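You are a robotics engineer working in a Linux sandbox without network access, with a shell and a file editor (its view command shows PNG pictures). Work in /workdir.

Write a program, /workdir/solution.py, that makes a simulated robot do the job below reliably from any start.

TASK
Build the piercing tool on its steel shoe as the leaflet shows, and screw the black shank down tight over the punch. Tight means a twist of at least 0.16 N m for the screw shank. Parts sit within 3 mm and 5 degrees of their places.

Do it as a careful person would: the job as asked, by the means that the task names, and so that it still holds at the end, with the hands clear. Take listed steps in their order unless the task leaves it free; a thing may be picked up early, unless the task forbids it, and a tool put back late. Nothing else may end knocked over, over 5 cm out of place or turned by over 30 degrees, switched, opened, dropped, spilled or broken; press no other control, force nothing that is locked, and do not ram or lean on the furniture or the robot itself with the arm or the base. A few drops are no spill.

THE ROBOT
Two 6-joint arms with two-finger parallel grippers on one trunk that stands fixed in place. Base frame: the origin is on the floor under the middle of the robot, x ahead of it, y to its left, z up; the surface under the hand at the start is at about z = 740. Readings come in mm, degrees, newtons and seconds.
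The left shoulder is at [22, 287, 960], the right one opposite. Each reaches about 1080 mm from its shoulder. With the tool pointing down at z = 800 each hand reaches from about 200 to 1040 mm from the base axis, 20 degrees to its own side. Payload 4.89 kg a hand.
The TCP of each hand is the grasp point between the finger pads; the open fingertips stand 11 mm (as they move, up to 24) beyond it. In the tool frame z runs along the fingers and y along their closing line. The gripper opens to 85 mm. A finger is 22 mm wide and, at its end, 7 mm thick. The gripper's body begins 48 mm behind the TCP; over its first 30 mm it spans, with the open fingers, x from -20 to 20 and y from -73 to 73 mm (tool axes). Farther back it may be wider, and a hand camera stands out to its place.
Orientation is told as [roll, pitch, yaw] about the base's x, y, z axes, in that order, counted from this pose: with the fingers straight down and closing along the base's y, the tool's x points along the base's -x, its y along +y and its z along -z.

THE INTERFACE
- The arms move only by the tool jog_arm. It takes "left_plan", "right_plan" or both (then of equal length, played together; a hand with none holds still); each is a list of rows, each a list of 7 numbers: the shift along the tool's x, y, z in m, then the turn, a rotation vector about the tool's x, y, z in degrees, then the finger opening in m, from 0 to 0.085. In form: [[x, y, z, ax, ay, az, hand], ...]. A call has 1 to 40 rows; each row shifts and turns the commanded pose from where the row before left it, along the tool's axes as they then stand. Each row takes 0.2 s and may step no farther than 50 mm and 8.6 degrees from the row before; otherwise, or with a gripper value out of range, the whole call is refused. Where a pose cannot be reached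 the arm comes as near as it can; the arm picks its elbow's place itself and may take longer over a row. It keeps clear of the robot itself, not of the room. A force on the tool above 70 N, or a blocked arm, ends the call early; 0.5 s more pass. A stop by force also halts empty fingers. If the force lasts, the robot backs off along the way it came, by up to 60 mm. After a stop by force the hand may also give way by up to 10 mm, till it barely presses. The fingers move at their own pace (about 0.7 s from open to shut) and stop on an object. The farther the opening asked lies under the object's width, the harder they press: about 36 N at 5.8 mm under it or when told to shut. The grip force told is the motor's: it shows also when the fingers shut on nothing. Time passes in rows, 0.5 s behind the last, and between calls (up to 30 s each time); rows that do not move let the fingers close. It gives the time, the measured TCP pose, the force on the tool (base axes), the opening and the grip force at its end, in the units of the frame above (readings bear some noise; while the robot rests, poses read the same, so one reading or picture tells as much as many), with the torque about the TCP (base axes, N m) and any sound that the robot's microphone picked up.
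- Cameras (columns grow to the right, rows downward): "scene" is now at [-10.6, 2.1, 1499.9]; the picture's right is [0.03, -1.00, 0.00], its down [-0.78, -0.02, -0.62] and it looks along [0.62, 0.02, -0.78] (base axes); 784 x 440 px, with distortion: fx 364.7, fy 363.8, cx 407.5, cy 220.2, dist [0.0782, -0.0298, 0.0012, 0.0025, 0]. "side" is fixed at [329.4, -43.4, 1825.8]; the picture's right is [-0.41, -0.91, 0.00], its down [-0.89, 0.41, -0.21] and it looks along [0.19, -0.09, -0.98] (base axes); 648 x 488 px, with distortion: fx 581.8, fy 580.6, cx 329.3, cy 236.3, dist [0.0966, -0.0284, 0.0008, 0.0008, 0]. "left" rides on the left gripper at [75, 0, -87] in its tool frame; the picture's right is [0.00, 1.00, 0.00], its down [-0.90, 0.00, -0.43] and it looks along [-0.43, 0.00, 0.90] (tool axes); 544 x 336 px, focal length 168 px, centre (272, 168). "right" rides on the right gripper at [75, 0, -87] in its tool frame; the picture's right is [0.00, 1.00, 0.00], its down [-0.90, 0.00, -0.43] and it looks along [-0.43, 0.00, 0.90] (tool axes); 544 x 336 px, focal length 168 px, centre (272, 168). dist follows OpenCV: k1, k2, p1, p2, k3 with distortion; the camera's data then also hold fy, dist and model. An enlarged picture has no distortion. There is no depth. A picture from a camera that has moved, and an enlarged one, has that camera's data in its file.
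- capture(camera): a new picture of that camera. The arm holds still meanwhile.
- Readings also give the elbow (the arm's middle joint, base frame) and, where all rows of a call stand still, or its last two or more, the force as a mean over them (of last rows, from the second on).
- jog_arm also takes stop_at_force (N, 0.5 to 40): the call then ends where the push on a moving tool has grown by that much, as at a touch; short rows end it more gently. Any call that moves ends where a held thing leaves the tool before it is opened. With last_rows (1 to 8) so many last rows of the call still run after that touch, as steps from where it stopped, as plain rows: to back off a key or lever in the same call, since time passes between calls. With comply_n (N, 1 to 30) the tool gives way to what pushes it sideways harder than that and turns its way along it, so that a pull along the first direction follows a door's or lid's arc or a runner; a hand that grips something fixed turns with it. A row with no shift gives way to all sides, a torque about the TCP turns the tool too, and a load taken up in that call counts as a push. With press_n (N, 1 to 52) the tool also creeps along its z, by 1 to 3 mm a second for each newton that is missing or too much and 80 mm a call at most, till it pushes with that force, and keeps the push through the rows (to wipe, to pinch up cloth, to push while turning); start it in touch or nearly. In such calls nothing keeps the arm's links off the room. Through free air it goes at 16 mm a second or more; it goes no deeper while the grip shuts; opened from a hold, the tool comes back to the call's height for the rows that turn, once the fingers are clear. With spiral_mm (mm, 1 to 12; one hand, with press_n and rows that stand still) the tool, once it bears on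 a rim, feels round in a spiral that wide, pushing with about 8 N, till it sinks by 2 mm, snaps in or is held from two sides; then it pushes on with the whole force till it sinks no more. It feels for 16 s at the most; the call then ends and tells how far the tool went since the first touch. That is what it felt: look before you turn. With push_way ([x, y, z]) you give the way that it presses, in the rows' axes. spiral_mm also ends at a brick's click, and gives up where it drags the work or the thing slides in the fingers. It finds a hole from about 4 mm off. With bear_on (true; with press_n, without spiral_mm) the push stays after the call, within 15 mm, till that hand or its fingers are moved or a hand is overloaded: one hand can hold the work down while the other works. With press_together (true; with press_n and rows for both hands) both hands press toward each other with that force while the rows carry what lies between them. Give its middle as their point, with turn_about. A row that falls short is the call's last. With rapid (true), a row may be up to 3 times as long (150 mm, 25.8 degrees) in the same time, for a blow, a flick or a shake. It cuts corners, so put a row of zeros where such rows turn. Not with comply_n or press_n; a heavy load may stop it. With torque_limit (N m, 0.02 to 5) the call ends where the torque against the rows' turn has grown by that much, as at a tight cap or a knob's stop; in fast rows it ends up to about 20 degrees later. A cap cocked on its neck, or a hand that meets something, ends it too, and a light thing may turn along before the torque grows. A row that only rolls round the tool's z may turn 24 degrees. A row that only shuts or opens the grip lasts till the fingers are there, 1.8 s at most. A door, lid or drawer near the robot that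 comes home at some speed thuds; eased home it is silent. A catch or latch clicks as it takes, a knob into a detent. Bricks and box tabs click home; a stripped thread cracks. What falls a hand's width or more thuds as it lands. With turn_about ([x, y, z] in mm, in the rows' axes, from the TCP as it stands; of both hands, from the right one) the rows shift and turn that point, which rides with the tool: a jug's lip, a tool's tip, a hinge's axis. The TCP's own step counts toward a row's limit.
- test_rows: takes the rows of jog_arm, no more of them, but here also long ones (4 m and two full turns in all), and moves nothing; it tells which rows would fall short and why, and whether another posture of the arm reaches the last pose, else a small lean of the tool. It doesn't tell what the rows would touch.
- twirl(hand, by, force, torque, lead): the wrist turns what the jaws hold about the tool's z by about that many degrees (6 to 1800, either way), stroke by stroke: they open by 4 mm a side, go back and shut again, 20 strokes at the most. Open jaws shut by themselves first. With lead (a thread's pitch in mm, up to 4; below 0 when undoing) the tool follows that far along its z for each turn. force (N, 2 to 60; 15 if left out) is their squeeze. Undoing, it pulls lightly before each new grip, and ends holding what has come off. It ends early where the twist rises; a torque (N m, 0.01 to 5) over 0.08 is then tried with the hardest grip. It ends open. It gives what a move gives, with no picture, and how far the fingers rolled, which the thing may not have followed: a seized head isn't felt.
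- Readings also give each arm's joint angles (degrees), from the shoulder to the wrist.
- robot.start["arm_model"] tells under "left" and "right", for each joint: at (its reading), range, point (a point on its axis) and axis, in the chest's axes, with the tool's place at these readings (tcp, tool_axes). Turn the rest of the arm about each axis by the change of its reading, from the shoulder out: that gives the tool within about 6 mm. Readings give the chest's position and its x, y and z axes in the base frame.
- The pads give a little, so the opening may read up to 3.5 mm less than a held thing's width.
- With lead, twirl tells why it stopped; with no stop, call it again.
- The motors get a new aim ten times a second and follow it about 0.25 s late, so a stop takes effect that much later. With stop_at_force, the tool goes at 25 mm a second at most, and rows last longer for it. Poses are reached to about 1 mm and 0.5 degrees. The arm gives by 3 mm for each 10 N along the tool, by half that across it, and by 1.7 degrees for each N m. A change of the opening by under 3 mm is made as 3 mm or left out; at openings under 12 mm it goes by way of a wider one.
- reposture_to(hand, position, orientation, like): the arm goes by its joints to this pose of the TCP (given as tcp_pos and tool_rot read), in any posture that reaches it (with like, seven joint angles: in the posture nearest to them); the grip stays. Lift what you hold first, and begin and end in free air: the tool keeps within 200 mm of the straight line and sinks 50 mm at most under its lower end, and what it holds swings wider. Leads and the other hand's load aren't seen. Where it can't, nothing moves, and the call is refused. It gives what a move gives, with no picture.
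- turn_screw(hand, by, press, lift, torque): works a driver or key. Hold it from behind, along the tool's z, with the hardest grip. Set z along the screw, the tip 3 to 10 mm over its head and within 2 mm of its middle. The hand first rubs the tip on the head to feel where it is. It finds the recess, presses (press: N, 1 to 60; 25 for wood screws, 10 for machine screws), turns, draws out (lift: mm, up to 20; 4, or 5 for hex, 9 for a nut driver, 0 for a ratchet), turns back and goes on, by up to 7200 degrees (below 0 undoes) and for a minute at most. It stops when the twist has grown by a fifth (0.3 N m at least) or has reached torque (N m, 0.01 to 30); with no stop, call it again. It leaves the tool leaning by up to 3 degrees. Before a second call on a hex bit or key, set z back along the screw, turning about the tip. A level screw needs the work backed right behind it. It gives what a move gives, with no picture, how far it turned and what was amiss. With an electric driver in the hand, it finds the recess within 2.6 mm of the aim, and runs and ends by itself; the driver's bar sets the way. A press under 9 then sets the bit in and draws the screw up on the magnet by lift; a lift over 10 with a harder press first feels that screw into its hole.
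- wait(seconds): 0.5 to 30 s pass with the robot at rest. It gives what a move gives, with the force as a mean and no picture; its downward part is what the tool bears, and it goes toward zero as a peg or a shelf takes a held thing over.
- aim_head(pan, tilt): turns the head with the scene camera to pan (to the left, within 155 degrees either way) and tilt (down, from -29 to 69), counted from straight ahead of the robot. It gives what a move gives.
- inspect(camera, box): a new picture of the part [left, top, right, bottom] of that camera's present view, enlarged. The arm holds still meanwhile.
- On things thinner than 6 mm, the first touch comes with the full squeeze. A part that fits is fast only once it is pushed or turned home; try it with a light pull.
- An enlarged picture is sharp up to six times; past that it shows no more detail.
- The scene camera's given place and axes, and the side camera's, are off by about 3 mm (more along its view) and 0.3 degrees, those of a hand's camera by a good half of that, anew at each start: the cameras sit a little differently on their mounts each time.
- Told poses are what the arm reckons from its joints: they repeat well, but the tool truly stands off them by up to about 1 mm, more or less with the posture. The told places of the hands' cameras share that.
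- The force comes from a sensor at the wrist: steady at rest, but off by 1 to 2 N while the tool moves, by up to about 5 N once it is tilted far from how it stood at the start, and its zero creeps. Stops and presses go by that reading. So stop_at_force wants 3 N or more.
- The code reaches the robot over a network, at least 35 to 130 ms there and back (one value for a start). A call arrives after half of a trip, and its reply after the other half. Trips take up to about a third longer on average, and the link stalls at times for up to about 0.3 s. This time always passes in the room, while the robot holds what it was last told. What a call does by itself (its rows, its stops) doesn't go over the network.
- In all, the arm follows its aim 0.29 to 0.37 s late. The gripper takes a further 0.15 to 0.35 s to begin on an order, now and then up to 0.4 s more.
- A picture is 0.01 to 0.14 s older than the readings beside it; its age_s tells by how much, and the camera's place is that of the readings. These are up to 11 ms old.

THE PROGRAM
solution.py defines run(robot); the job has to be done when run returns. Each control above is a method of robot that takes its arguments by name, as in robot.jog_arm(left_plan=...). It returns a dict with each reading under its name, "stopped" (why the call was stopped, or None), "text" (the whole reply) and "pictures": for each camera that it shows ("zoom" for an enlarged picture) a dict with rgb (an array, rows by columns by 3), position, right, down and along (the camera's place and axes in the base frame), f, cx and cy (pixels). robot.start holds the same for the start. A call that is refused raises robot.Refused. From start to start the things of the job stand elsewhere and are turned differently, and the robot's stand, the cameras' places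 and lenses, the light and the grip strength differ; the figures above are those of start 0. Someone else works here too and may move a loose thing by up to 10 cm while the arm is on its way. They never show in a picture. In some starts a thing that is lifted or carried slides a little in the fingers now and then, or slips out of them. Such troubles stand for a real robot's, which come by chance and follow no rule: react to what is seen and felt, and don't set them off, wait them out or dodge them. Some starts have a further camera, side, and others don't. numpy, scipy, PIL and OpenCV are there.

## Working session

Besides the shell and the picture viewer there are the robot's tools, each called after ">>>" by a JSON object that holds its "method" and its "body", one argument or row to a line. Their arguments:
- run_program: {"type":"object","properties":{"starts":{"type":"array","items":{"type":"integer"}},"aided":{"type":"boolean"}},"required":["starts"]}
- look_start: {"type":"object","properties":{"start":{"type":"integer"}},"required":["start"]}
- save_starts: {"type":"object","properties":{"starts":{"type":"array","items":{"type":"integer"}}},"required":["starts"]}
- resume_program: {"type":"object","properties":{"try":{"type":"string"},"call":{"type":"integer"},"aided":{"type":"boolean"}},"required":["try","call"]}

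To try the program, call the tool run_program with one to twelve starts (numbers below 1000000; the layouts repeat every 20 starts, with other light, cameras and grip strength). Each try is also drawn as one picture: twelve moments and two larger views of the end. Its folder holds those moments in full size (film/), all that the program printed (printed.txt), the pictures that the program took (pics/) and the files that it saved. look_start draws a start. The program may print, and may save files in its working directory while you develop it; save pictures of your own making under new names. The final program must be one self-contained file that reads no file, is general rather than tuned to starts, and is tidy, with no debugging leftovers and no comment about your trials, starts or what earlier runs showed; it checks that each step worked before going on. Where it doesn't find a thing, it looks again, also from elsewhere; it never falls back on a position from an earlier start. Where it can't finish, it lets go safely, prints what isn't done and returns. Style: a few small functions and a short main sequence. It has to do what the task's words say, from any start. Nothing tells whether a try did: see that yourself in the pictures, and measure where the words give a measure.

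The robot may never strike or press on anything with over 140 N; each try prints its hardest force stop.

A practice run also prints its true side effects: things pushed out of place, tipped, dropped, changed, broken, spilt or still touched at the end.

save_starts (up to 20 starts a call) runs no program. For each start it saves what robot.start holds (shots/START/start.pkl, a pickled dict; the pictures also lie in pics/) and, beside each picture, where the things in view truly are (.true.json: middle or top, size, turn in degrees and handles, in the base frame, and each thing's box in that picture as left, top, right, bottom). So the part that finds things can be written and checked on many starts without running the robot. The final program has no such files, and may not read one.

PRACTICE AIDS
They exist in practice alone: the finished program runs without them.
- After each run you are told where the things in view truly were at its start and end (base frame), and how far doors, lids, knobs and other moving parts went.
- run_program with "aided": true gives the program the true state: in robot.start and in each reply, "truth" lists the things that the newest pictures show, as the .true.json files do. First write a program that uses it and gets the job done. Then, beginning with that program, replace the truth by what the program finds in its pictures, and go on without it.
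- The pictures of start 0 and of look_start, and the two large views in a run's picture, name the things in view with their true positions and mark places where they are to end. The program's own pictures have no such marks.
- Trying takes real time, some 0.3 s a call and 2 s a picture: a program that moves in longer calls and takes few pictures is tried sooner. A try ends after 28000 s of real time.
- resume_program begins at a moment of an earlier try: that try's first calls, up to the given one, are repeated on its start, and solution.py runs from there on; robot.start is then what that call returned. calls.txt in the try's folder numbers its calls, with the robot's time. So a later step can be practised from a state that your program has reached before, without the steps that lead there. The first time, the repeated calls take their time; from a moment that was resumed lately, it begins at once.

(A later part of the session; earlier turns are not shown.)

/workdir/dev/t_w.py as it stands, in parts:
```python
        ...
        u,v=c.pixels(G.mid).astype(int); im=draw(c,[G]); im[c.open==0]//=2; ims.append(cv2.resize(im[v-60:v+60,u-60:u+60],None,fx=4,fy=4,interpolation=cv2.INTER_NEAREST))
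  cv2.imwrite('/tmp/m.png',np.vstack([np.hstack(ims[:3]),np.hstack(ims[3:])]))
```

```bash
cd /workdir; sed -n 1000,1270p solution.py; sed -n 322,346p solution.py
```

```text
    arm.move(raised(arm.T, 30), step=10)
    check_grip(bench)


def check_grip(bench):
    if bench.arm.width < 4:
        raise Trouble(f"the {bench.grasp.part.kind} has slipped out of the fingers")


def bring(bench, goal, height):
    """Carries the held part to that height over its goal, allowing for how it has slid in the fingers."""
    arm, grasp = bench.arm, bench.grasp
    bench.travel(raised(goal, height + 20) @ inv(grasp.held))
    check_grip(bench)
    part = Thing(grasp.part.kind, arm.T @ grasp.held)
    seen, score = fit([arm.look_at(part)], part, (0, 1.5, 7.5, 0, 6, 0), arm.T @ pose(z=-18), stiff=.03)
    if score > .4:
        grasp.held = inv(arm.T) @ seen.T
    arm.move(raised(goal, height) @ inv(grasp.held), step=5, stop_at_force=8)
    centre(bench, goal)


def centre(bench, goal):
    """Shifts the held part until it is right over its goal."""
    for _ in range(3):
        miss = (goal - bench.arm.T @ bench.grasp.held)[:2, 3]
        if norm(miss) > .6:
            bench.arm.move(pose(*miss * .8) @ bench.arm.T)
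    check_grip(bench)


def lower(bench, goal, force):
    """Lowers the held part until it bears on something; gives its height over the goal."""
    def height():
        return (bench.arm.T @ bench.grasp.held - goal)[2, 3]

    if height() > -2:
        bench.arm.move(raised(bench.arm.T, -height() - 3), step=2, stop_at_force=force)
    check_grip(bench)
    return height()


def release(bench, back):
    arm, bench.grasp = bench.arm, None
    arm.fingers(min(85, arm.width + 12))
    arm.move(arm.T @ pose(z=back), step=12)


def set_down(bench):
    """Puts the held part on a free place of the table, upright if the grasp allows it."""
    arm, grasp = bench.arm, bench.grasp
    resting = grasp.part.shape.resting(pose(yaw=90 * arm.sign) @ grasp.rest)
    points = bench.points()[:, :2]
    spots = sorted(itertools.product(range(380, 600, 30), np.arange(-90, 330, 30) * arm.sign),
                   key=lambda spot: norm(spot - arm.T[:2, 3]) / 100 - min(120, norm(points - spot, axis=1).min()))
    for goal in (pose(*spot, TABLE) @ resting for spot in spots):
        if bench.choose([True], [goal @ inv(grasp.held)], 60, 10):
            bring(bench, goal, 8)
            lower(bench, goal, 4)
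            release(bench, 50)
            bench.loose.append(Thing(grasp.part.kind, goal))
            return
    raise Trouble("there is no free place on the table")


def drag(bench, part):
    """Draws a part that cannot be gripped towards open ground, with the shut fingers pressed on it."""
    bench.use(bench.nearest(part.mid)[0])
    arm, hull, others = bench.arm, part.hull(), KDTree(bench.points(but=part)[:, :2])
    ways = [pose(yaw=yaw)[:3, 0] for yaw in range(0, 360, 15)]
    way = max((way for way in ways if way[0] > 0 or part.mid[0] > 420),
              key=lambda way: sum(others.query((hull + way * far)[:, :2])[0].min() for far in (15, 30, 60)))
    top = hull[norm((hull - part.mid)[:, :2], axis=1) < 25, 2].max() + fingertips(0)
    hands = [pose(*part.mid[:2] + aside, top, yaw) for aside in grid(6, 6, step=6) for yaw in range(-150, 180, 30)]
    hand = bench.choose(hands, hands, 0, .5, but=part)
    if hand is None:
        bench.loose.remove(part)
        raise Trouble(f"the {part.kind} is out of reach")
    arm.gap = 0
    bench.travel(raised(hand, 25))
    bench.loose.remove(part)
    arm.move(raised(hand, -8), step=2, stop_at_force=5)
    arm.move(pose(*way * 60) @ arm.T, step=5, press_n=14)
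    arm.move(raised(arm.T, 30), step=10)


def insert(bench, goal, entry):
    """Lowers the held part into its seat, feeling for the way in where it catches."""
    arm = bench.arm
    bring(bench, goal, entry + 5)
    for attempt in range(7):
        if lower(bench, goal, 6) < 5.5 or lower(bench, goal, 8) < 5.5:
            return
        if attempt % 2:
            arm.move(raised(arm.T, 3))
            centre(bench, goal)
        elif attempt < 6:
            arm.feel()
    arm.move(raised(arm.T, (goal - arm.T @ bench.grasp.held)[2, 3] + entry + 10), step=8)
    raise Trouble(f"the {bench.grasp.part.kind} does not go in")


def screw_down(bench, goal, entry):
    insert(bench, raised(goal, THREAD), entry - THREAD)
    bench.grasp = None
    if "rose to the torque" not in bench.arm.twirl(1, torque=.25):
        raise Trouble("the shank does not get tight")


def sits_in(part, seat):
    miss = part.mid - seat.mid
    return norm(miss[:2]) < 4.5 and miss[2] < 3 and part.distance(seat) < 8


def is_seated(bench, seat):
    """Looks at a part in its seat from where the hand is and, in doubt, from three sides."""
    seen, score = fit([bench.arm.look_at(seat)], seat, (1.5, 1.5, 6, 0, 0, 0), stiff=.03)
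    if score < .5 or abs(seen.mid[2] - seat.mid[2]) > 2:
        seen = measure(bench, [seat])
    return seen is not None and sits_in(seen, seat)


# ---------------------------------------------------------------- the job

THREAD = 6.4  # how far the shank sinks as it is screwed down
# kind, its foot's place on the shoe, the height at which it begins to enter, and that of the hole's rim
STEPS = [
    ("pin", pose(31, -26, 11), 25, 25),
    ("button", pose(0, 0, 15), 25, 25),
    ("pillar", pose(0, -55, 5), 25, 25),
    ("pillar", pose(0, 55, 5), 25, 25),
    ("stripper", pose(0, 0, 39, 90), 118, 0),
    ("spring", pose(0, -55, 51), 118, 0),
    ("spring", pose(0, 55, 51), 118, 0),
    ("plate", pose(0, 0, 83, 90), 118, 0),
    ("bush", pose(0, -55, 84), 118, 97),
    ("bush", pose(0, 55, 84), 118, 97),
    ("punch", pose(0, 0, 43), 105, 104),
    ("shank", pose(0, 0, 97), 117, 0),
]


class Seat(Thing):
    """A part at its place on the shoe; entry is the height over that at which it begins to go in."""

    def __init__(self, shoe, kind, place, entry, rim):
        super().__init__(kind, shoe @ place, rim and TABLE + rim)
        self.entry = entry - place[2, 3]


def begin(bench):
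    bench.robot.aim_head(pan=0, tilt=52)
    find_shoe(bench)
    take_stock(bench)
    return True


def ready_arm(bench, part, seat):
    """Brings in an arm that can grip the part; tells whether there is one."""
    for arm in bench.nearest(part.mid, seat.mid):
        bench.use(arm)
        if plan_grasp(bench, part, seat):
            return True
    return False


def put_in(bench, seat, goal):
    """Seats the held part, lets go and checks it."""
    bench.in_doubt = True
    (screw_down if seat.kind == "shank" else insert)(bench, goal, seat.entry)
    release(bench, seat.shape.depth + 18)
    if not is_seated(bench, seat.at(goal)):
        raise Trouble(f"the {seat.kind} is not in its seat")
    bench.fixed.append(seat.at(goal))
    bench.in_doubt = False


def build_in(bench, *step):
    """Takes a part to its seat, or one move nearer to that; tells whether it is seated."""
    if bench.in_doubt:
        follow_shoe(bench)
    seat = Seat(bench.fixed[0].T, *step)
    part = find(bench, seat)
    if sits_in(part, seat) and part.kind != "shank":
        bench.loose.remove(part)
        bench.fixed.append(seat)
        return True
    bench.in_vain.append(part)
    if not ready_arm(bench, part, seat):
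        drag(bench, part)
        return False
    seat = Seat(bench.arm.shoe, *step)
    pick(bench, part, seat)
    goal = plan_seat(bench, bench.grasp, seat)
    if goal is None:
        set_down(bench)
        return False
    put_in(bench, seat, goal)
    return True


def square_up(bench):
    """Tightening may twist the plate within the play of the pillars; tells whether it is square, or turns it back."""
    arm, ends = bench.arm, []
    bushes = [Seat(arm.shoe, *step) for step in STEPS if step[0] == "bush"]
    bench.travel(arm.shoe @ pose(z=180))
    for bush in bushes:
        seen, score = fit([arm.look_at(bush)], bush, (4.5, 4.5, 0, 0, 0, 0))
        if score < .4:
            raise Trouble("a bush is not to be seen in the plate")
        ends.append(seen.mid)
    if all(norm(end - bush.mid) < 1.8 for end, bush in zip(ends, bushes)):
        return True
    square = arm.shoe @ pose(0, 0, 83, 90 * arm.sign)
    twisted = pose(*np.mean(ends, 0)[:2], square[2, 3], bearing((ends[1] - ends[0]) * arm.sign))
    grasp = Grasp(Thing("plate", twisted), bench.floor, (0, 0, 6))
    arm.gap = grasp.gap = grasp.width + 14
    bench.travel(grasp.before(70))
    grip(bench, grasp)
    arm.move(square @ inv(grasp.held), step=1)
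    release(bench, 60)
    return False


def withdraw(bench):
    bench.use(None)
    return True


def recover(bench):
    """Puts down what the hand still holds, or draws the empty hand back."""
    arm = bench.arm
    if bench.grasp:
        arm.fingers(0)
    if bench.grasp and arm.width > 4:
        try:
            set_down(bench)
            return
        except (Trouble, bench.robot.Refused) as trouble:
            print(trouble)
            arm.move(raised(arm.T, TABLE - arm.T[2, 3]), step=5, stop_at_force=4)
            release(bench, 0)
    bench.grasp = None
    if arm and arm.T[2, 3] < 950:
        arm.move(arm.T @ pose(z=40), step=10)


def persist(bench, action, *details):
    """Repeats an action until it tells that it is done; gives up after ten goes, or when a part is lost."""
    for _ in range(10):
        try:
            if action(bench, *details):
                return True
        except (Trouble, bench.robot.Refused) as trouble:
            print(trouble)
            recover(bench)
            if isinstance(trouble, Lost):
                break
    return False


def run(robot):
    bench, steps = Bench(robot), list(STEPS)
    if persist(bench, begin):
        while steps and persist(bench, build_in, *steps[0]):
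            steps.pop(0)
    if steps:
        print("not done:", ", ".join(step[0] for step in steps))
    elif not persist(bench, square_up):
        print("not done: setting the plate square")
    persist(bench, withdraw)

    def costs(offsets, edges, blur):
        T = moved(offsets)
        shown = np.mean([view.support(e, T, blur) for view, e in zip(views, edges)], 0)
        return stiff * np.log1p(offsets ** 2).sum(1) - shown

    def cost_and_slope(q, edges, blur):
        c = costs(q + np.r_[[0 * q], np.eye(len(q)) * .02, np.eye(len(q)) * -.02], edges, blur)
        return c[0], (c[1:len(q) + 1] - c[len(q) + 1:]) / .04

    coarse = round(max(1., .6 * views[0].f / norm(thing.mid - views[0].eye)), 1)
    starts = grid(*span, step=1.5) if len(span) < 4 else span * SCATTER[:, free]
    q = starts[np.argmin(costs(starts, [thing.edges(view) for view in views], coarse))]
    for blur in sorted({coarse, max(1., coarse / 2), 1.}, reverse=True):
        edges = [thing.at(moved([q])[0]).edges(view) for view in views]
        q = minimize(cost_and_slope, q, (edges, blur), "L-BFGS-B", True, bounds=np.c_[-span - 1, span + 1],
                     options={"maxiter": 25}).x
    thing = thing.at(moved([q])[0])
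    return thing, np.mean([view.score(thing) for view in views])


class Map(View):
    """Pictures from one place, redrawn as one that looks straight down, 1 mm a pixel on the table."""

    def __init__(self, views, low, high):
```

```bash
cd /workdir; ls runs/026_start108/film; awk '$2>430 && $2<900' runs/026_start108/calls.txt | tr '\n' ';' | cut -c1-6000; ls runs/026_start108/pics | wc -l; cat mont.py
```

```text
00_0s.png
01_40s.png
02_77s.png
03_131s.png
04_194s.png
05_305s.png
06_464s.png
07_488s.png
08_584s.png
09_694s.png
10_863s.png
11_1101s.png
263 432.9 s jog_arm;264 432.9 s capture;265 433.0 s inspect;266 434.8 s jog_arm;267 440.1 s jog_arm;268 441.5 s jog_arm;269 443.1 s jog_arm;270 443.1 s capture;271 443.2 s inspect;272 443.4 s test_rows;273 443.5 s test_rows;274 443.6 s test_rows;275 443.7 s test_rows;276 447.0 s jog_arm;277 447.1 s capture;278 447.2 s inspect;279 448.5 s jog_arm;280 450.2 s jog_arm;281 451.7 s jog_arm;282 453.4 s jog_arm;283 453.5 s test_rows;284 455.9 s jog_arm;285 456.8 s jog_arm;286 458.7 s jog_arm;287 463.8 s jog_arm;288 463.9 s capture;289 463.9 s inspect;290 464.0 s capture;291 464.1 s inspect;292 464.2 s capture;293 464.2 s inspect;294 464.3 s capture;295 464.4 s inspect;296 468.2 s jog_arm;297 472.5 s jog_arm;298 472.6 s capture;299 472.6 s inspect;300 477.0 s jog_arm;301 477.0 s capture;302 477.1 s inspect;303 481.4 s jog_arm;304 481.7 s capture;305 481.7 s inspect;306 488.2 s jog_arm;307 488.3 s capture;308 488.3 s inspect;309 488.4 s capture;310 488.5 s inspect;311 488.6 s capture;312 488.7 s inspect;313 488.8 s capture;314 488.9 s inspect;315 494.0 s jog_arm;316 498.3 s jog_arm;317 498.4 s capture;318 498.4 s inspect;319 502.9 s jog_arm;320 502.9 s capture;321 503.0 s inspect;322 507.4 s jog_arm;323 507.5 s capture;324 507.5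 s inspect;325 539.0 s jog_arm;326 539.1 s capture;327 539.1 s inspect;328 543.6 s jog_arm;329 543.6 s capture;330 543.7 s inspect;331 548.2 s jog_arm;332 548.2 s capture;333 548.3 s inspect;334 584.5 s jog_arm;335 584.5 s capture;336 584.6 s inspect;337 589.1 s jog_arm;338 589.1 s capture;339 589.2 s inspect;340 593.6 s jog_arm;341 593.7 s capture;342 593.7 s inspect;343 625.3 s jog_arm;344 625.3 s capture;345 625.4 s inspect;346 629.7 s jog_arm;347 629.8 s capture;348 629.9 s inspect;349 634.2 s jog_arm;350 634.2 s capture;351 634.3 s inspect;352 645.7 s test_rows;353 645.9 s test_rows;354 654.9 s jog_arm;355 654.9 s capture;356 655.0 s inspect;357 656.6 s jog_arm;358 659.0 s jog_arm;359 660.3 s jog_arm;360 662.0 s jog_arm;361 662.1 s test_rows;362 670.9 s jog_arm;363 670.9 s capture;364 671.0 s inspect;365 673.3 s jog_arm;366 675.2 s jog_arm;367 676.5 s jog_arm;368 678.4 s jog_arm;369 678.5 s test_rows;370 678.6 s test_rows;371 678.7 s test_rows;372 678.8 s test_rows;373 683.7 s jog_arm;374 683.8 s capture;375 683.8 s inspect;376 685.2 s jog_arm;377 686.9 s jog_arm;378 688.9 s jog_arm;379 690.6 s jog_arm;380 690.7 s test_rows;381 694.4 s jog_arm;382 694.5 s capture;383 694.5 s inspect;384 696.7 s jog_arm;385 701.8 s jog_arm;386 703.1 s jog_arm;387 704.7 s jog_arm;388 704.7 s capture;389 704.8 s inspect;390 705.2 s test_rows;391 705.2 s test_rows;392 708.0 s jog_arm;393 708.0 s capture;394 708.1 s inspect;395 709.7 s jog_arm;396 712.2 s jog_arm;397 714.2 s jog_arm;398 715.9 s jog_arm;399 716.0 s test_rows;400 719.9 s jog_arm;401 720.0 s capture;402 720.1 s inspect;403 722.3 s jog_arm;404 724.3 s jog_arm;405 725.6 s jog_arm;406 727.5 s jog_arm;407 727.6 s test_rows;408 727.7 s test_rows;409 734.2 s jog_arm;410 734.3 s capture;411 734.3 s inspect;412 735.8 s jog_arm;413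 738.4 s jog_arm;414 740.5 s jog_arm;415 742.3 s jog_arm;416 742.4 s test_rows;417 748.9 s jog_arm;418 749.0 s capture;419 749.0 s inspect;420 751.2 s jog_arm;421 753.1 s jog_arm;422 754.4 s jog_arm;423 756.3 s jog_arm;424 756.5 s test_rows;425 756.5 s test_rows;426 758.6 s jog_arm;427 758.7 s capture;428 758.8 s inspect;429 760.4 s jog_arm;430 762.9 s jog_arm;431 764.9 s jog_arm;432 766.6 s jog_arm;433 766.7 s test_rows;434 770.6 s jog_arm;435 770.7 s capture;436 770.8 s inspect;437 773.0 s jog_arm;438 774.8 s jog_arm;439 776.2 s jog_arm;440 778.1 s jog_arm;441 778.2 s test_rows;442 778.3 s test_rows;443 778.4 s test_rows;444 778.5 s test_rows;445 783.0 s jog_arm;446 783.0 s capture;447 783.1 s inspect;448 784.5 s jog_arm;449 786.2 s jog_arm;450 788.2 s jog_arm;451 789.9 s jog_arm;452 790.0 s test_rows;453 793.7 s jog_arm;454 793.8 s capture;455 793.9 s inspect;456 796.0 s jog_arm;457 801.3 s jog_arm;458 803.1 s jog_arm;459 804.6 s jog_arm;460 804.6 s capture;461 804.7 s inspect;462 810.1 s jog_arm;463 812.8 s jog_arm;464 812.9 s test_rows;465 813.0 s test_rows;466 813.3 s test_rows;467 813.4 s test_rows;468 819.1 s jog_arm;469 819.1 s capture;470 819.2 s inspect;471 820.5 s jog_arm;472 822.2 s jog_arm;473 823.7 s jog_arm;474 825.4 s jog_arm;475 825.5 s test_rows;476 829.4 s jog_arm;477 829.5 s capture;478 829.6 s inspect;479 831.6 s jog_arm;480 839.5 s jog_arm;481 841.2 s jog_arm;482 842.8 s jog_arm;483 842.8 s capture;484 842.9 s inspect;485 848.7 s jog_arm;486 851.4 s jog_arm;487 851.4 s test_rows;488 851.5 s test_rows;489 856.0 s jog_arm;490 856.1 s capture;491 856.2 s inspect;492 857.9 s jog_arm;493 861.0 s jog_arm;494 863.2 s jog_arm;495 864.9 s jog_arm;496 865.0 s test_rows;497 871.1 s jog_arm;498 871.1 s capture;499 871.2 s inspect;500 873.4 s jog_arm;501 875.4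 s jog_arm;502 876.9 s jog_arm;503 878.8 s jog_arm;504 878.9 s test_rows;505 879.0 s test_rows;506 879.1 s test_rows;507 879.2 s test_rows;508 883.8 s jog_arm;509 883.9 s capture;510 883.9 s inspect;511 885.3 s jog_arm;512 888.6 s jog_arm;513 890.6 s jog_arm;514 892.3 s jog_arm;515 892.4 s test_rows;516 895.8 s jog_arm;517 895.8 s capture;518 895.9 s inspect;519 897.9 s jog_arm;520 899.1 s jog_arm;
404
import sys, cv2, numpy as np
out, cols = sys.argv[1], int(sys.argv[2])
ims=[cv2.imread(f) for f in sys.argv[3:]]
h=max(i.shape[0] for i in ims); w=max(i.shape[1] for i in ims)
ims=[cv2.copyMakeBorder(i,0,h-i.shape[0],0,w-i.shape[1],0) for i in ims]
for i,f in zip(ims,sys.argv[3:]): cv2.putText(i,f.split('/')[-1][:-4],(3,14),0,.5,(0,0,255),1)
while len(ims)%cols: ims.append(np.zeros_like(ims[0]))
cv2.imwrite(out,np.vstack([np.hstack(ims[i:i+cols]) for i in range(0,len(ims),cols)]))
```

```bash
cd /workdir; ls runs/026_start108/pics | grep png | sed -n 95,150p | tr '\n' ' '
```

```text
278_left.png 279_zoom.png 287_right.png 288_zoom.png 296_right.png 297_zoom.png 302_right.png 303_zoom.png 309_right.png 310_zoom.png 321_scene.png 322_zoom.png 323_scene.png 324_zoom.png 325_scene.png 326_zoom.png 327_scene.png 328_zoom.png 331_right.png 332_zoom.png 334_right.png 335_zoom.png 337_right.png 338_zoom.png 340_scene.png 341_zoom.png 342_scene.png 343_zoom.png 344_scene.png 345_zoom.png 346_scene.png 347_zoom.png 350_right.png 351_zoom.png 353_right.png 354_zoom.png 356_right.png 357_zoom.png 360_right.png 361_zoom.png 363_right.png 364_zoom.png 366_right.png 367_zoom.png 370_right.png 371_zoom.png 373_right.png 374_zoom.png 376_right.png 377_zoom.png 380_right.png 381_zoom.png 383_right.png 384_zoom.png 386_right.png 387_zoom.png 
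```

```bash
cd /workdir; P=runs/026_start108/pics; python3 - <<'E'
import cv2,numpy as np,glob
P='runs/026_start108/pics/'
fs=['302_right','303_zoom','309_right','310_zoom','321_scene','331_right','332_zoom','350_right','380_right','381_zoom','383_right','384_zoom']
ims=[]
for f in fs:
    i=cv2.imread(P+f+'.png'); s=min(480/i.shape[1],300/i.shape[0]); i=cv2.resize(i,None,fx=s,fy=s)
    i=cv2.copyMakeBorder(i,0,300-i.shape[0],0,480-i.shape[1],0); cv2.putText(i,f,(3,14),0,.5,(0,0,255),1); ims.append(i)
cv2.imwrite('/tmp/m.png',np.vstack([np.hstack(ims[k:k+3]) for k in range(0,12,3)]))
E
```

```text
(no output)
```

View /tmp/m.png

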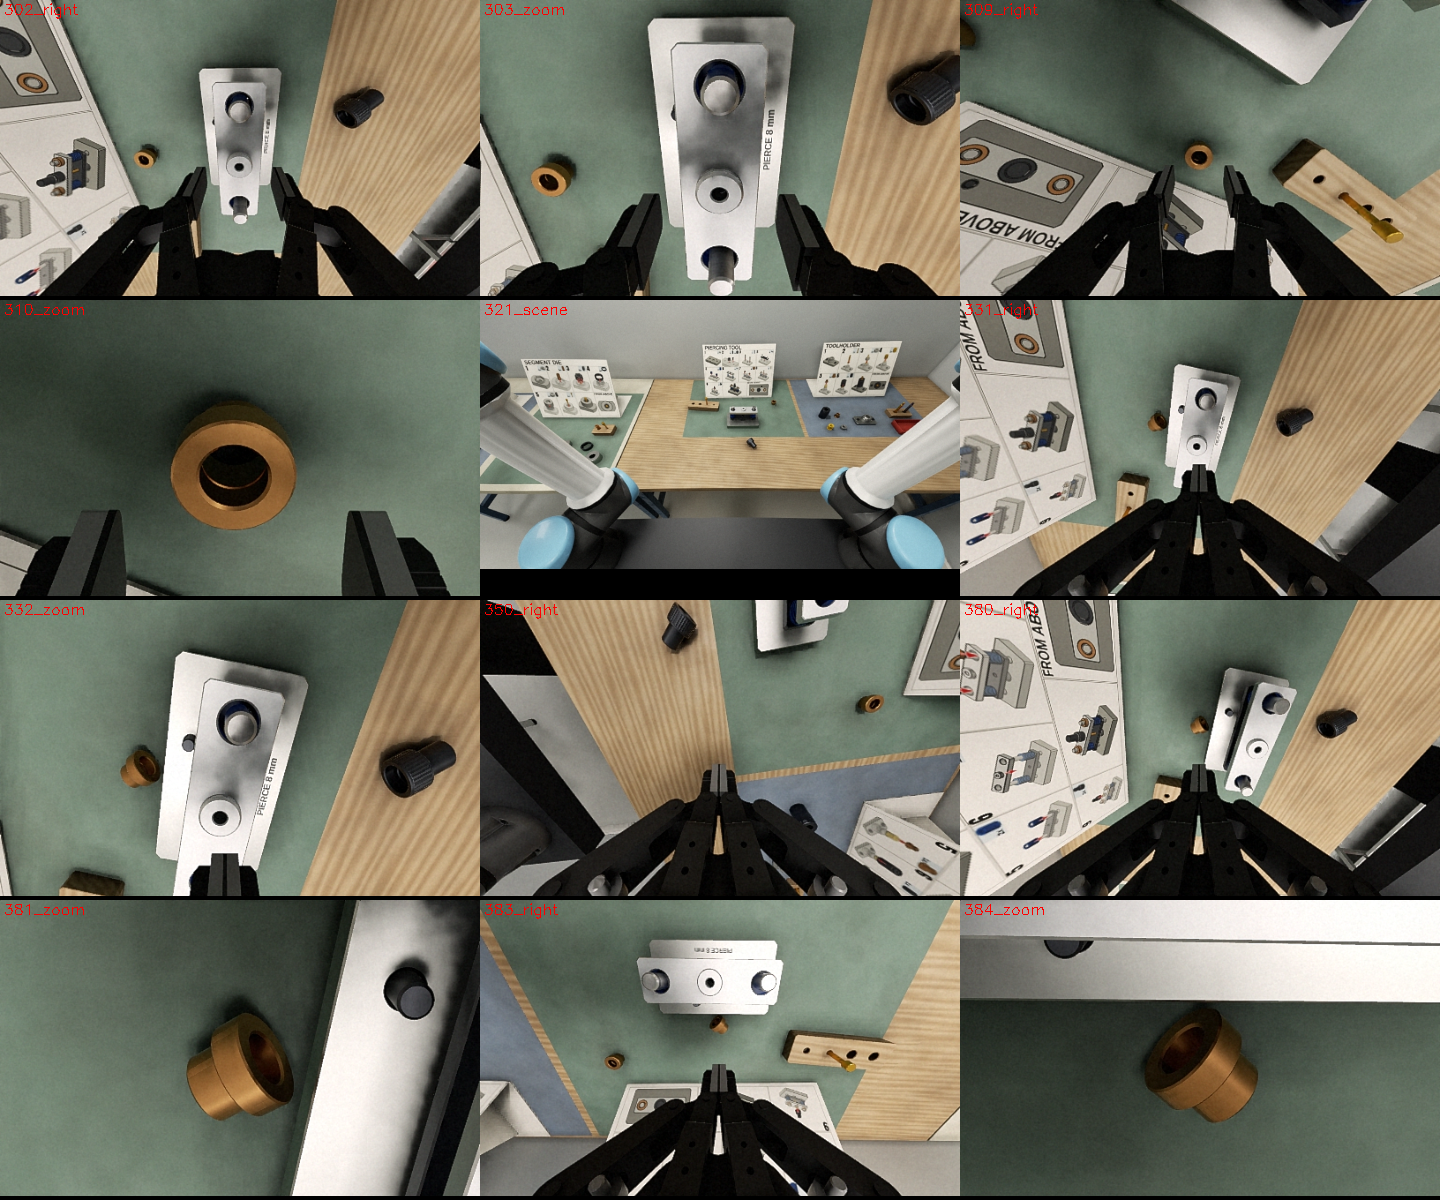

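>>> {"method": "run_program", "body": {
  "starts": [110,111,112,113,114,115,116,117,118,119]
}}

```text
start 110: the program ran to its end; ended at 601 s after 365 calls; force stops 0; side effects: none; picture: runs/027_start110/film.png
truly, at the start (base frame, mm): die button middle [588.0, 355.0, 752.0], turned -51.0 degrees; stop pin middle [730.0, 207.0, 775.0], turned -88.0 degrees; stripper plate middle [525.0, 158.0, 746.0], turned -179.0 degrees; guide pillar middle [727.0, 333.0, 802.0], turned -88.0 degrees; die spring middle [548.0, 296.0, 756.0], turned 46.0 degrees; guide bush middle [488.0, -20.0, 751.0], turned 47.0 degrees; guide pillar middle [728.0, 291.0, 802.0], turned -88.0 degrees; die spring middle [621.0, 228.0, 756.0], turned 171.0 degrees; guide bush middle [423.0, 63.0, 751.0], turned -125.0 degrees; punch plate middle [601.0, -287.0, 751.0], turned -118.0 degrees; piercing punch middle [729.0, 249.0, 783.0], turned -88.0 degrees; screw shank middle [706.0, 120.0, 757.0], turned -95.0 degrees; core pin middle [515.0, 739.0, 779.0], turned -90.0 degrees; die shoe middle [585.0, 25.0, 753.0], turned -90.0 degrees; pillar block middle [728.0, 270.0, 755.0], turned -88.0 degrees; leaflet middle [895.0, 25.0, 873.0], turned -89.0 degrees
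truly, at the end (base frame, mm): die button middle [585.0, 25.0, 767.0], turned -53.0 degrees; stop pin middle [616.0, -1.0, 766.0], turned -15.0 degrees; stripper plate middle [585.0, 25.0, 785.0], turned -89.0 degrees; guide pillar middle [585.0, 80.0, 801.0], turned -90.0 degrees; die spring middle [585.0, 80.0, 807.0], turned 45.0 degrees; guide bush middle [585.0, -30.0, 835.0], turned 50.0 degrees; guide pillar middle [585.0, -30.0, 801.0], turned -28.0 degrees; die spring middle [585.0, -30.0, 807.0], turned 172.0 degrees; guide bush middle [584.0, 80.0, 835.0], turned -122.0 degrees; punch plate middle [585.0, 25.0, 834.0], turned -90.0 degrees; piercing punch middle [585.0, 25.0, 820.0], turned -90.0 degrees; screw shank middle [585.0, 25.0, 861.0], turned 136.0 degrees; core pin middle [515.0, 739.0, 779.0], turned -90.0 degrees; clamp ring middle [415.0, 805.0, 748.0], turned -70.0 degrees; flanged casing middle [415.0, 930.0, 757.0], turned -90.0 degrees; scrap tray middle [530.0, -845.0, 754.0], turned -90.0 degrees

start 111: the program ran to its end; ended at 635 s after 350 calls; force stops 0; side effects: none; picture: runs/027_start111/film.png
truly, at the start (base frame, mm): die button middle [385.0, 165.0, 752.0], turned 84.0 degrees; stop pin middle [768.0, 213.0, 775.0], turned -83.0 degrees; stripper plate middle [600.0, 465.0, 746.0], turned -67.0 degrees; guide pillar middle [752.0, 338.0, 802.0], turned -83.0 degrees; die spring middle [482.0, 143.0, 756.0], turned 163.0 degrees; guide bush middle [442.0, -6.0, 751.0], turned 31.0 degrees; guide pillar middle [757.0, 296.0, 802.0], turned -83.0 degrees; die spring middle [562.0, 282.0, 756.0], turned 128.0 degrees; guide bush middle [627.0, -68.0, 751.0], turned -68.0 degrees; punch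 plate middle [730.0, -155.0, 751.0], turned -103.0 degrees; piercing punch middle [763.0, 254.0, 783.0], turned -83.0 degrees; screw shank middle [663.0, 209.0, 757.0], turned -71.0 degrees; die shoe middle [635.0, 75.0, 753.0], turned -90.0 degrees; pillar block middle [760.0, 275.0, 755.0], turned -83.0 degrees; core pin middle [565.0, 789.0, 779.0], turned -90.0 degrees; pin block middle [565.0, 810.0, 753.0], turned -90.0 degrees
truly, at the end (base frame, mm): die button middle [635.0, 75.0, 767.0], turned 81.0 degrees; stop pin middle [666.0, 49.0, 766.0], turned -14.0 degrees; stripper plate middle [635.0, 75.0, 785.0], turned 91.0 degrees; guide pillar middle [634.0, 130.0, 802.0], turned -90.0 degrees; die spring middle [635.0, 19.0, 807.0], turned 164.0 degrees; guide bush middle [634.0, 130.0, 835.0], turned 34.0 degrees; guide pillar middle [635.0, 20.0, 802.0], turned -45.0 degrees; die spring middle [635.0, 130.0, 807.0], turned 128.0 degrees; guide bush middle [636.0, 20.0, 836.0], turned -116.0 degrees; punch plate middle [635.0, 75.0, 834.0], turned 91.0 degrees; piercing punch middle [634.0, 75.0, 820.0], turned -89.0 degrees; screw shank middle [635.0, 75.0, 861.0], turned 154.0 degrees; core pin middle [565.0, 789.0, 779.0], turned -90.0 degrees; clamp ring middle [465.0, 855.0, 748.0], turned -70.0 degrees; pin block middle [565.0, 810.0, 753.0], turned -90.0 degrees; scrap tray middle [580.0, -795.0, 754.0], turned -90.0 degrees

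start 112: the program ran to its end; ended at 654 s after 370 calls; force stops 0; side effects: none; picture: runs/027_start112/film.png
truly, at the start (base frame, mm): die button middle [663.0, 248.0, 752.0], turned 172.0 degrees; stop pin middle [754.0, 259.0, 775.0], turned -121.0 degrees; stripper plate middle [791.0, 129.0, 746.0], turned 76.0 degrees; guide pillar middle [819.0, 367.0, 802.0], turned -121.0 degrees; die spring middle [573.0, 185.0, 756.0], turned 140.0 degrees; guide bush middle [624.0, -75.0, 751.0], turned 134.0 degrees; guide pillar middle [798.0, 331.0, 802.0], turned -121.0 degrees; die spring middle [495.0, 110.0, 756.0], turned 20.0 degrees; guide bush middle [778.0, -4.0, 751.0], turned 110.0 degrees; punch plate middle [701.0, -220.0, 751.0], turned 4.0 degrees; piercing punch middle [776.0, 295.0, 783.0], turned -121.0 degrees; screw shank middle [813.0, -102.0, 757.0], turned -112.0 degrees; die shoe middle [685.0, 75.0, 753.0], turned -90.0 degrees
truly, at the end (base frame, mm): die button middle [685.0, 75.0, 767.0], turned 174.0 degrees; stop pin middle [716.0, 49.0, 766.0], turned -150.0 degrees; stripper plate middle [685.0, 75.0, 785.0], turned 91.0 degrees; guide pillar middle [685.0, 130.0, 802.0], turned -118.0 degrees; die spring middle [685.0, 130.0, 807.0], turned 153.0 degrees; guide bush middle [685.0, 130.0, 835.0], turned 140.0 degrees; guide pillar middle [685.0, 20.0, 802.0], turned -136.0 degrees; die spring middle [685.0, 20.0, 807.0], turned 24.0 degrees; guide bush middle [685.0, 20.0, 835.0], turned 90.0 degrees; punch plate middle [685.0, 75.0, 834.0], turned -91.0 degrees; piercing punch middle [685.0, 76.0, 820.0], turned -119.0 degrees; screw shank middle [685.0, 75.0, 861.0], turned -135.0 degrees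; core pin middle [615.0, 789.0, 779.0], turned -90.0 degrees; pin block middle [615.0, 810.0, 753.0], turned -90.0 degrees; scrap tray middle [630.0, -795.0, 754.0], turned -90.0 degrees; chipped punch middle [735.0, -819.0, 790.0], turned -90.0 degrees
the spring is not where it was seen

start 113: the program ran to its end; ended at 590 s after 327 calls; force stops 0; side effects: none; picture: runs/027_start113/film.png
truly, at the start (base frame, mm): die button middle [598.0, 130.0, 752.0], turned 166.0 degrees; stop pin middle [837.0, 52.0, 775.0], turned -91.0 degrees; stripper plate middle [604.0, 257.0, 746.0], turned 64.0 degrees; guide pillar middle [840.0, 178.0, 802.0], turned -91.0 degrees; die spring middle [789.0, -175.0, 756.0], turned 160.0 degrees; guide bush middle [818.0, -55.0, 751.0], turned 121.0 degrees; guide pillar middle [839.0, 136.0, 802.0], turned -91.0 degrees; die spring middle [701.0, 87.0, 756.0], turned 129.0 degrees; guide bush middle [542.0, -321.0, 751.0], turned -5.0 degrees; punch plate middle [793.0, -304.0, 751.0], turned 58.0 degrees; piercing punch middle [838.0, 94.0, 783.0], turned -91.0 degrees; screw shank middle [498.0, -245.0, 757.0], turned 135.0 degrees; die shoe middle [685.0, -75.0, 753.0], turned -90.0 degrees; barrel nut middle [725.0, -535.0, 768.0], turned -90.0 degrees; stripper spring middle [635.0, -545.0, 752.0], turned -90.0 degrees; pillar block middle [839.0, 115.0, 755.0], turned -91.0 degrees
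truly, at the end (base frame, mm): die button middle [685.0, -75.0, 767.0], turned 168.0 degrees; stop pin middle [716.0, -101.0, 766.0], turned -15.0 degrees; stripper plate middle [685.0, -75.0, 785.0], turned 91.0 degrees; guide pillar middle [685.0, -20.0, 802.0], turned -91.0 degrees; die spring middle [685.0, -130.0, 807.0], turned 157.0 degrees; guide bush middle [686.0, -129.0, 835.0], turned 124.0 degrees; guide pillar middle [686.0, -130.0, 802.0], turned -135.0 degrees; die spring middle [685.0, -19.0, 807.0], turned 129.0 degrees; guide bush middle [685.0, -19.0, 835.0], turned -9.0 degrees; punch plate middle [685.0, -74.0, 834.0], turned -90.0 degrees; piercing punch middle [685.0, -74.0, 820.0], turned -90.0 degrees; screw shank middle [685.0, -74.0, 861.0], turned -135.0 degrees; flanged casing middle [515.0, 830.0, 757.0], turned -90.0 degrees; clamp ring middle [515.0, 705.0, 748.0], turned -70.0 degrees; scrap tray middle [630.0, -945.0, 754.0], turned -90.0 degrees; core pin middle [615.0, 639.0, 779.0], turned -90.0 degrees

start 114: the program ran to its end; ended at 910 s after 502 calls; force stops 0; side effects: none; picture: runs/027_start114/film.png
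truly, at the start (base frame, mm): die button middle [626.0, 237.0, 752.0], turned -60.0 degrees; stop pin middle [653.0, 30.0, 775.0], turned -106.0 degrees; stripper plate middle [494.0, 147.0, 746.0], turned 128.0 degrees; guide pillar middle [687.0, 152.0, 802.0], turned -106.0 degrees; die spring middle [715.0, 311.0, 756.0], turned 168.0 degrees; guide bush middle [785.0, 24.0, 751.0], turned -50.0 degrees; guide pillar middle [676.0, 111.0, 802.0], turned -106.0 degrees; die spring middle [553.0, -75.0, 756.0], turned 2.0 degrees; guide bush middle [491.0, -426.0, 751.0], turned 149.0 degrees; punch plate middle [647.0, -344.0, 751.0], turned 57.0 degrees; piercing punch middle [664.0, 71.0, 783.0], turned -106.0 degrees; screw shank middle [770.0, -383.0, 757.0], turned 143.0 degrees; die shoe middle [635.0, -125.0, 753.0], turned -90.0 degrees; pillar block middle [670.0, 91.0, 755.0], turned -106.0 degrees; leaflet middle [942.0, -83.0, 873.0], turned -89.0 degrees; core pin middle [565.0, 589.0, 779.0], turned -90.0 degrees
truly, at the end (base frame, mm): die button middle [635.0, -125.0, 767.0], turned -53.0 degrees; stop pin middle [666.0, -151.0, 766.0], turned -151.0 degrees; stripper plate middle [635.0, -125.0, 785.0], turned -89.0 degrees; guide pillar middle [635.0, -70.0, 802.0], turned -106.0 degrees; die spring middle [635.0, -69.0, 807.0], turned 170.0 degrees; guide bush middle [636.0, -179.0, 835.0], turned -93.0 degrees; guide pillar middle [635.0, -180.0, 802.0], turned -136.0 degrees; die spring middle [635.0, -180.0, 807.0], turned 1.0 degrees; guide bush middle [634.0, -69.0, 835.0], turned 152.0 degrees; punch plate middle [635.0, -124.0, 834.0], turned 90.0 degrees; piercing punch middle [635.0, -124.0, 820.0], turned -105.0 degrees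; screw shank middle [635.0, -124.0, 861.0], turned -43.0 degrees; flanged casing middle [465.0, 780.0, 757.0], turned -90.0 degrees; clamp ring middle [465.0, 655.0, 748.0], turned -70.0 degrees; scrap tray middle [580.0, -995.0, 754.0], turned -90.0 degrees; new punch middle [685.0, -971.0, 790.0], turned -90.0 degrees
the arm was stopped on its way
the arm was stopped on its way

start 115: the program did not end by itself; ended at 240 s after 149 calls; force stops 0; side effects: none; picture: runs/027_start115/film.png
truly, at the start (base frame, mm): die button middle [407.0, 258.0, 752.0], turned -42.0 degrees; stop pin middle [741.0, 157.0, 775.0], turned -87.0 degrees; stripper plate middle [571.0, 255.0, 746.0], turned 123.0 degrees; guide pillar middle [735.0, 283.0, 802.0], turned -87.0 degrees; die spring middle [660.0, 366.0, 756.0], turned -164.0 degrees; guide bush middle [497.0, -173.0, 751.0], turned -177.0 degrees; guide pillar middle [737.0, 241.0, 802.0], turned -87.0 degrees; die spring middle [482.0, 3.0, 756.0], turned 108.0 degrees; guide bush middle [609.0, -238.0, 751.0], turned -53.0 degrees; punch plate middle [679.0, -71.0, 751.0], turned -90.0 degrees; piercing punch middle [739.0, 199.0, 783.0], turned -87.0 degrees; screw shank middle [673.0, -289.0, 757.0], turned 71.0 degrees; die shoe middle [585.0, 25.0, 753.0], turned -90.0 degrees; core pin middle [515.0, 739.0, 779.0], turned -90.0 degrees; leaflet middle [891.0, 53.0, 873.0], turned -92.0 degrees; pillar block middle [738.0, 220.0, 755.0], turned -87.0 degrees
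truly, at the end (base frame, mm): die button middle [585.0, 25.0, 767.0], turned -45.0 degrees; stop pin middle [616.0, -1.0, 766.0], turned -150.0 degrees; stripper plate middle [572.0, 254.0, 746.0], turned 120.0 degrees; guide pillar middle [585.0, 80.0, 801.0], turned -84.0 degrees; die spring middle [660.0, 366.0, 756.0], turned -164.0 degrees; guide bush middle [497.0, -173.0, 751.0], turned -177.0 degrees; guide pillar middle [585.0, -30.0, 801.0], turned -40.0 degrees; die spring middle [482.0, 3.0, 756.0], turned 108.0 degrees; guide bush middle [609.0, -238.0, 751.0], turned -53.0 degrees; punch plate middle [679.0, -71.0, 751.0], turned -90.0 degrees; piercing punch middle [739.0, 199.0, 783.0], turned -87.0 degrees; screw shank middle [673.0, -289.0, 757.0], turned 71.0 degrees; core pin middle [515.0, 739.0, 779.0], turned -90.0 degrees; scrap tray middle [530.0, -845.0, 754.0], turned -90.0 degrees; pin block middle [515.0, 760.0, 753.0], turned -90.0 degrees; chipped punch middle [635.0, -869.0, 790.0], turned -90.0 degrees
the stripper has slipped out of the fingers

start 116: the program ran to its end; ended at 606 s after 338 calls; force stops 0; side effects: none; picture: runs/027_start116/film.png
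truly, at the start (base frame, mm): die button middle [542.0, 201.0, 752.0], turned -141.0 degrees; stop pin middle [756.0, 201.0, 775.0], turned -107.0 degrees; stripper plate middle [375.0, 136.0, 746.0], turned -115.0 degrees; guide pillar middle [792.0, 322.0, 802.0], turned -107.0 degrees; die spring middle [757.0, 125.0, 756.0], turned 155.0 degrees; guide bush middle [622.0, 220.0, 751.0], turned 36.0 degrees; guide pillar middle [780.0, 282.0, 802.0], turned -107.0 degrees; die spring middle [749.0, 57.0, 756.0], turned -61.0 degrees; guide bush middle [651.0, -243.0, 751.0], turned -130.0 degrees; punch plate middle [772.0, -224.0, 751.0], turned 100.0 degrees; piercing punch middle [768.0, 241.0, 783.0], turned -107.0 degrees; screw shank middle [540.0, -149.0, 757.0], turned 94.0 degrees; die shoe middle [635.0, 25.0, 753.0], turned -90.0 degrees; pillar block middle [774.0, 261.0, 755.0], turned -107.0 degrees
truly, at the end (base frame, mm): die button middle [635.0, 25.0, 767.0], turned -140.0 degrees; stop pin middle [666.0, -1.0, 766.0], turned -150.0 degrees; stripper plate middle [635.0, 25.0, 785.0], turned 91.0 degrees; guide pillar middle [634.0, 80.0, 802.0], turned -105.0 degrees; die spring middle [635.0, 80.0, 807.0], turned 128.0 degrees; guide bush middle [634.0, 80.0, 836.0], turned 39.0 degrees; guide pillar middle [635.0, -30.0, 802.0], turned -136.0 degrees; die spring middle [635.0, -30.0, 807.0], turned -78.0 degrees; guide bush middle [636.0, -29.0, 835.0], turned -127.0 degrees; punch plate middle [635.0, 26.0, 834.0], turned 91.0 degrees; piercing punch middle [635.0, 26.0, 820.0], turned -105.0 degrees; screw shank middle [635.0, 26.0, 861.0], turned 51.0 degrees; core pin middle [565.0, 739.0, 779.0], turned -90.0 degrees; pin block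 middle [565.0, 760.0, 753.0], turned -90.0 degrees; scrap tray middle [580.0, -845.0, 754.0], turned -90.0 degrees; chipped punch middle [685.0, -869.0, 790.0], turned -90.0 degrees

start 117: the program ran to its end; ended at 596 s after 352 calls; force stops 0; side effects: none; picture: runs/027_start117/film.png
truly, at the start (base frame, mm): die button middle [551.0, 100.0, 752.0], turned -104.0 degrees; stop pin middle [738.0, 34.0, 775.0], turned -81.0 degrees; stripper plate middle [314.0, 52.0, 746.0], turned -81.0 degrees; guide pillar middle [719.0, 159.0, 802.0], turned -81.0 degrees; die spring middle [418.0, -94.0, 756.0], turned 27.0 degrees; guide bush middle [383.0, -12.0, 751.0], turned 54.0 degrees; guide pillar middle [725.0, 117.0, 802.0], turned -81.0 degrees; die spring middle [518.0, 30.0, 756.0], turned -132.0 degrees; guide bush middle [702.0, -177.0, 751.0], turned 19.0 degrees; punch plate middle [614.0, -285.0, 751.0], turned 8.0 degrees; piercing punch middle [732.0, 76.0, 783.0], turned -81.0 degrees; screw shank middle [725.0, -64.0, 757.0], turned 174.0 degrees; barrel nut middle [625.0, -585.0, 768.0], turned -90.0 degrees; leaflet middle [896.0, -129.0, 873.0], turned -89.0 degrees; die shoe middle [585.0, -125.0, 753.0], turned -90.0 degrees; pillar block middle [729.0, 97.0, 755.0], turned -81.0 degrees
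truly, at the end (base frame, mm): die button middle [585.0, -125.0, 767.0], turned -102.0 degrees; stop pin middle [616.0, -151.0, 766.0], turned -14.0 degrees; stripper plate middle [585.0, -124.0, 785.0], turned 91.0 degrees; guide pillar middle [585.0, -70.0, 802.0], turned -74.0 degrees; die spring middle [585.0, -179.0, 807.0], turned 31.0 degrees; guide bush middle [585.0, -69.0, 835.0], turned 50.0 degrees; guide pillar middle [585.0, -179.0, 802.0], turned -46.0 degrees; die spring middle [585.0, -69.0, 807.0], turned -135.0 degrees; guide bush middle [586.0, -179.0, 835.0], turned -11.0 degrees; punch plate middle [585.0, -124.0, 834.0], turned 90.0 degrees; piercing punch middle [585.0, -124.0, 820.0], turned -75.0 degrees; screw shank middle [585.0, -124.0, 861.0], turned -36.0 degrees; new punch middle [635.0, -971.0, 790.0], turned -90.0 degrees; scrap tray middle [530.0, -995.0, 754.0], turned -90.0 degrees; leaflet middle [713.0, 780.0, 873.0], turned -90.0 degrees; clamp ring middle [415.0, 655.0, 748.0], turned -70.0 degrees

start 118: the program ran to its end; ended at 710 s after 358 calls; force stops 0; side effects: none; picture: runs/027_start118/film.png
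truly, at the start (base frame, mm): die button middle [595.0, -208.0, 752.0], turned -161.0 degrees; stop pin middle [743.0, 149.0, 775.0], turned -84.0 degrees; stripper plate middle [491.0, 67.0, 746.0], turned -146.0 degrees; guide pillar middle [729.0, 274.0, 802.0], turned -84.0 degrees; die spring middle [608.0, 286.0, 756.0], turned -47.0 degrees; guide bush middle [730.0, -286.0, 751.0], turned 98.0 degrees; guide pillar middle [734.0, 232.0, 802.0], turned -84.0 degrees; die spring middle [597.0, -43.0, 756.0], turned -165.0 degrees; guide bush middle [804.0, -267.0, 751.0], turned -64.0 degrees; punch plate middle [782.0, -126.0, 751.0], turned 91.0 degrees; piercing punch middle [738.0, 190.0, 783.0], turned -84.0 degrees; screw shank middle [665.0, -193.0, 757.0], turned -5.0 degrees; pillar block middle [736.0, 211.0, 755.0], turned -84.0 degrees; die shoe middle [685.0, -25.0, 753.0], turned -90.0 degrees; stripper spring middle [635.0, -495.0, 752.0], turned -90.0 degrees; barrel nut middle [725.0, -485.0, 768.0], turned -90.0 degrees
truly, at the end (base frame, mm): die button middle [685.0, -25.0, 767.0], turned -162.0 degrees; stop pin middle [716.0, -51.0, 766.0], turned -151.0 degrees; stripper plate middle [685.0, -25.0, 785.0], turned -89.0 degrees; guide pillar middle [685.0, 30.0, 801.0], turned -90.0 degrees; die spring middle [685.0, 30.0, 807.0], turned -45.0 degrees; guide bush middle [685.0, -80.0, 835.0], turned 100.0 degrees; guide pillar middle [685.0, -80.0, 802.0], turned -45.0 degrees; die spring middle [685.0, -80.0, 807.0], turned -168.0 degrees; guide bush middle [685.0, 30.0, 835.0], turned -60.0 degrees; punch plate middle [685.0, -25.0, 834.0], turned -90.0 degrees; piercing punch middle [685.0, -25.0, 820.0], turned -90.0 degrees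; screw shank middle [685.0, -25.0, 861.0], turned -36.0 degrees; clamp ring middle [515.0, 755.0, 748.0], turned -70.0 degrees; core pin middle [615.0, 689.0, 779.0], turned -90.0 degrees; scrap tray middle [630.0, -895.0, 754.0], turned -90.0 degrees; pin block middle [615.0, 710.0, 753.0], turned -90.0 degrees

start 119: the program ran to its end; ended at 691 s after 382 calls; force stops 0; side effects: none; picture: runs/027_start119/film.png
truly, at the start (base frame, mm): die button middle [699.0, -283.0, 752.0], turned -168.0 degrees; stop pin middle [784.0, 0.0, 775.0], turned -94.0 degrees; stripper plate middle [657.0, 171.0, 746.0], turned 124.0 degrees; guide pillar middle [793.0, 126.0, 802.0], turned -94.0 degrees; die spring middle [439.0, -128.0, 756.0], turned -152.0 degrees; guide bush middle [478.0, -44.0, 751.0], turned 8.0 degrees; guide pillar middle [790.0, 84.0, 802.0], turned -94.0 degrees; die spring middle [450.0, 130.0, 756.0], turned -62.0 degrees; guide bush middle [485.0, -182.0, 751.0], turned 98.0 degrees; punch plate middle [749.0, -395.0, 751.0], turned 43.0 degrees; piercing punch middle [787.0, 42.0, 783.0], turned -94.0 degrees; screw shank middle [751.0, -84.0, 757.0], turned -12.0 degrees; stripper spring middle [585.0, -595.0, 752.0], turned -90.0 degrees; barrel nut middle [675.0, -585.0, 768.0], turned -90.0 degrees; punch collar middle [585.0, -665.0, 747.0], turned -90.0 degrees; die shoe middle [635.0, -125.0, 753.0], turned -90.0 degrees
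truly, at the end (base frame, mm): die button middle [635.0, -124.0, 767.0], turned -168.0 degrees; stop pin middle [666.0, -151.0, 766.0], turned -151.0 degrees; stripper plate middle [635.0, -125.0, 785.0], turned -89.0 degrees; guide pillar middle [635.0, -70.0, 802.0], turned -89.0 degrees; die spring middle [635.0, -180.0, 807.0], turned -148.0 degrees; guide bush middle [635.0, -70.0, 835.0], turned 3.0 degrees; guide pillar middle [635.0, -180.0, 802.0], turned -135.0 degrees; die spring middle [635.0, -70.0, 807.0], turned -64.0 degrees; guide bush middle [635.0, -180.0, 836.0], turned 98.0 degrees; punch plate middle [635.0, -125.0, 834.0], turned 89.0 degrees; piercing punch middle [635.0, -125.0, 820.0], turned -121.0 degrees; screw shank middle [635.0, -125.0, 861.0], turned -45.0 degrees; scrap tray middle [580.0, -995.0, 754.0], turned -90.0 degrees; clamp ring middle [465.0, 655.0, 748.0], turned -70.0 degrees; new punch middle [685.0, -971.0, 790.0], turned -90.0 degrees; punch collar middle [585.0, -665.0, 747.0], turned -90.0 degrees
```

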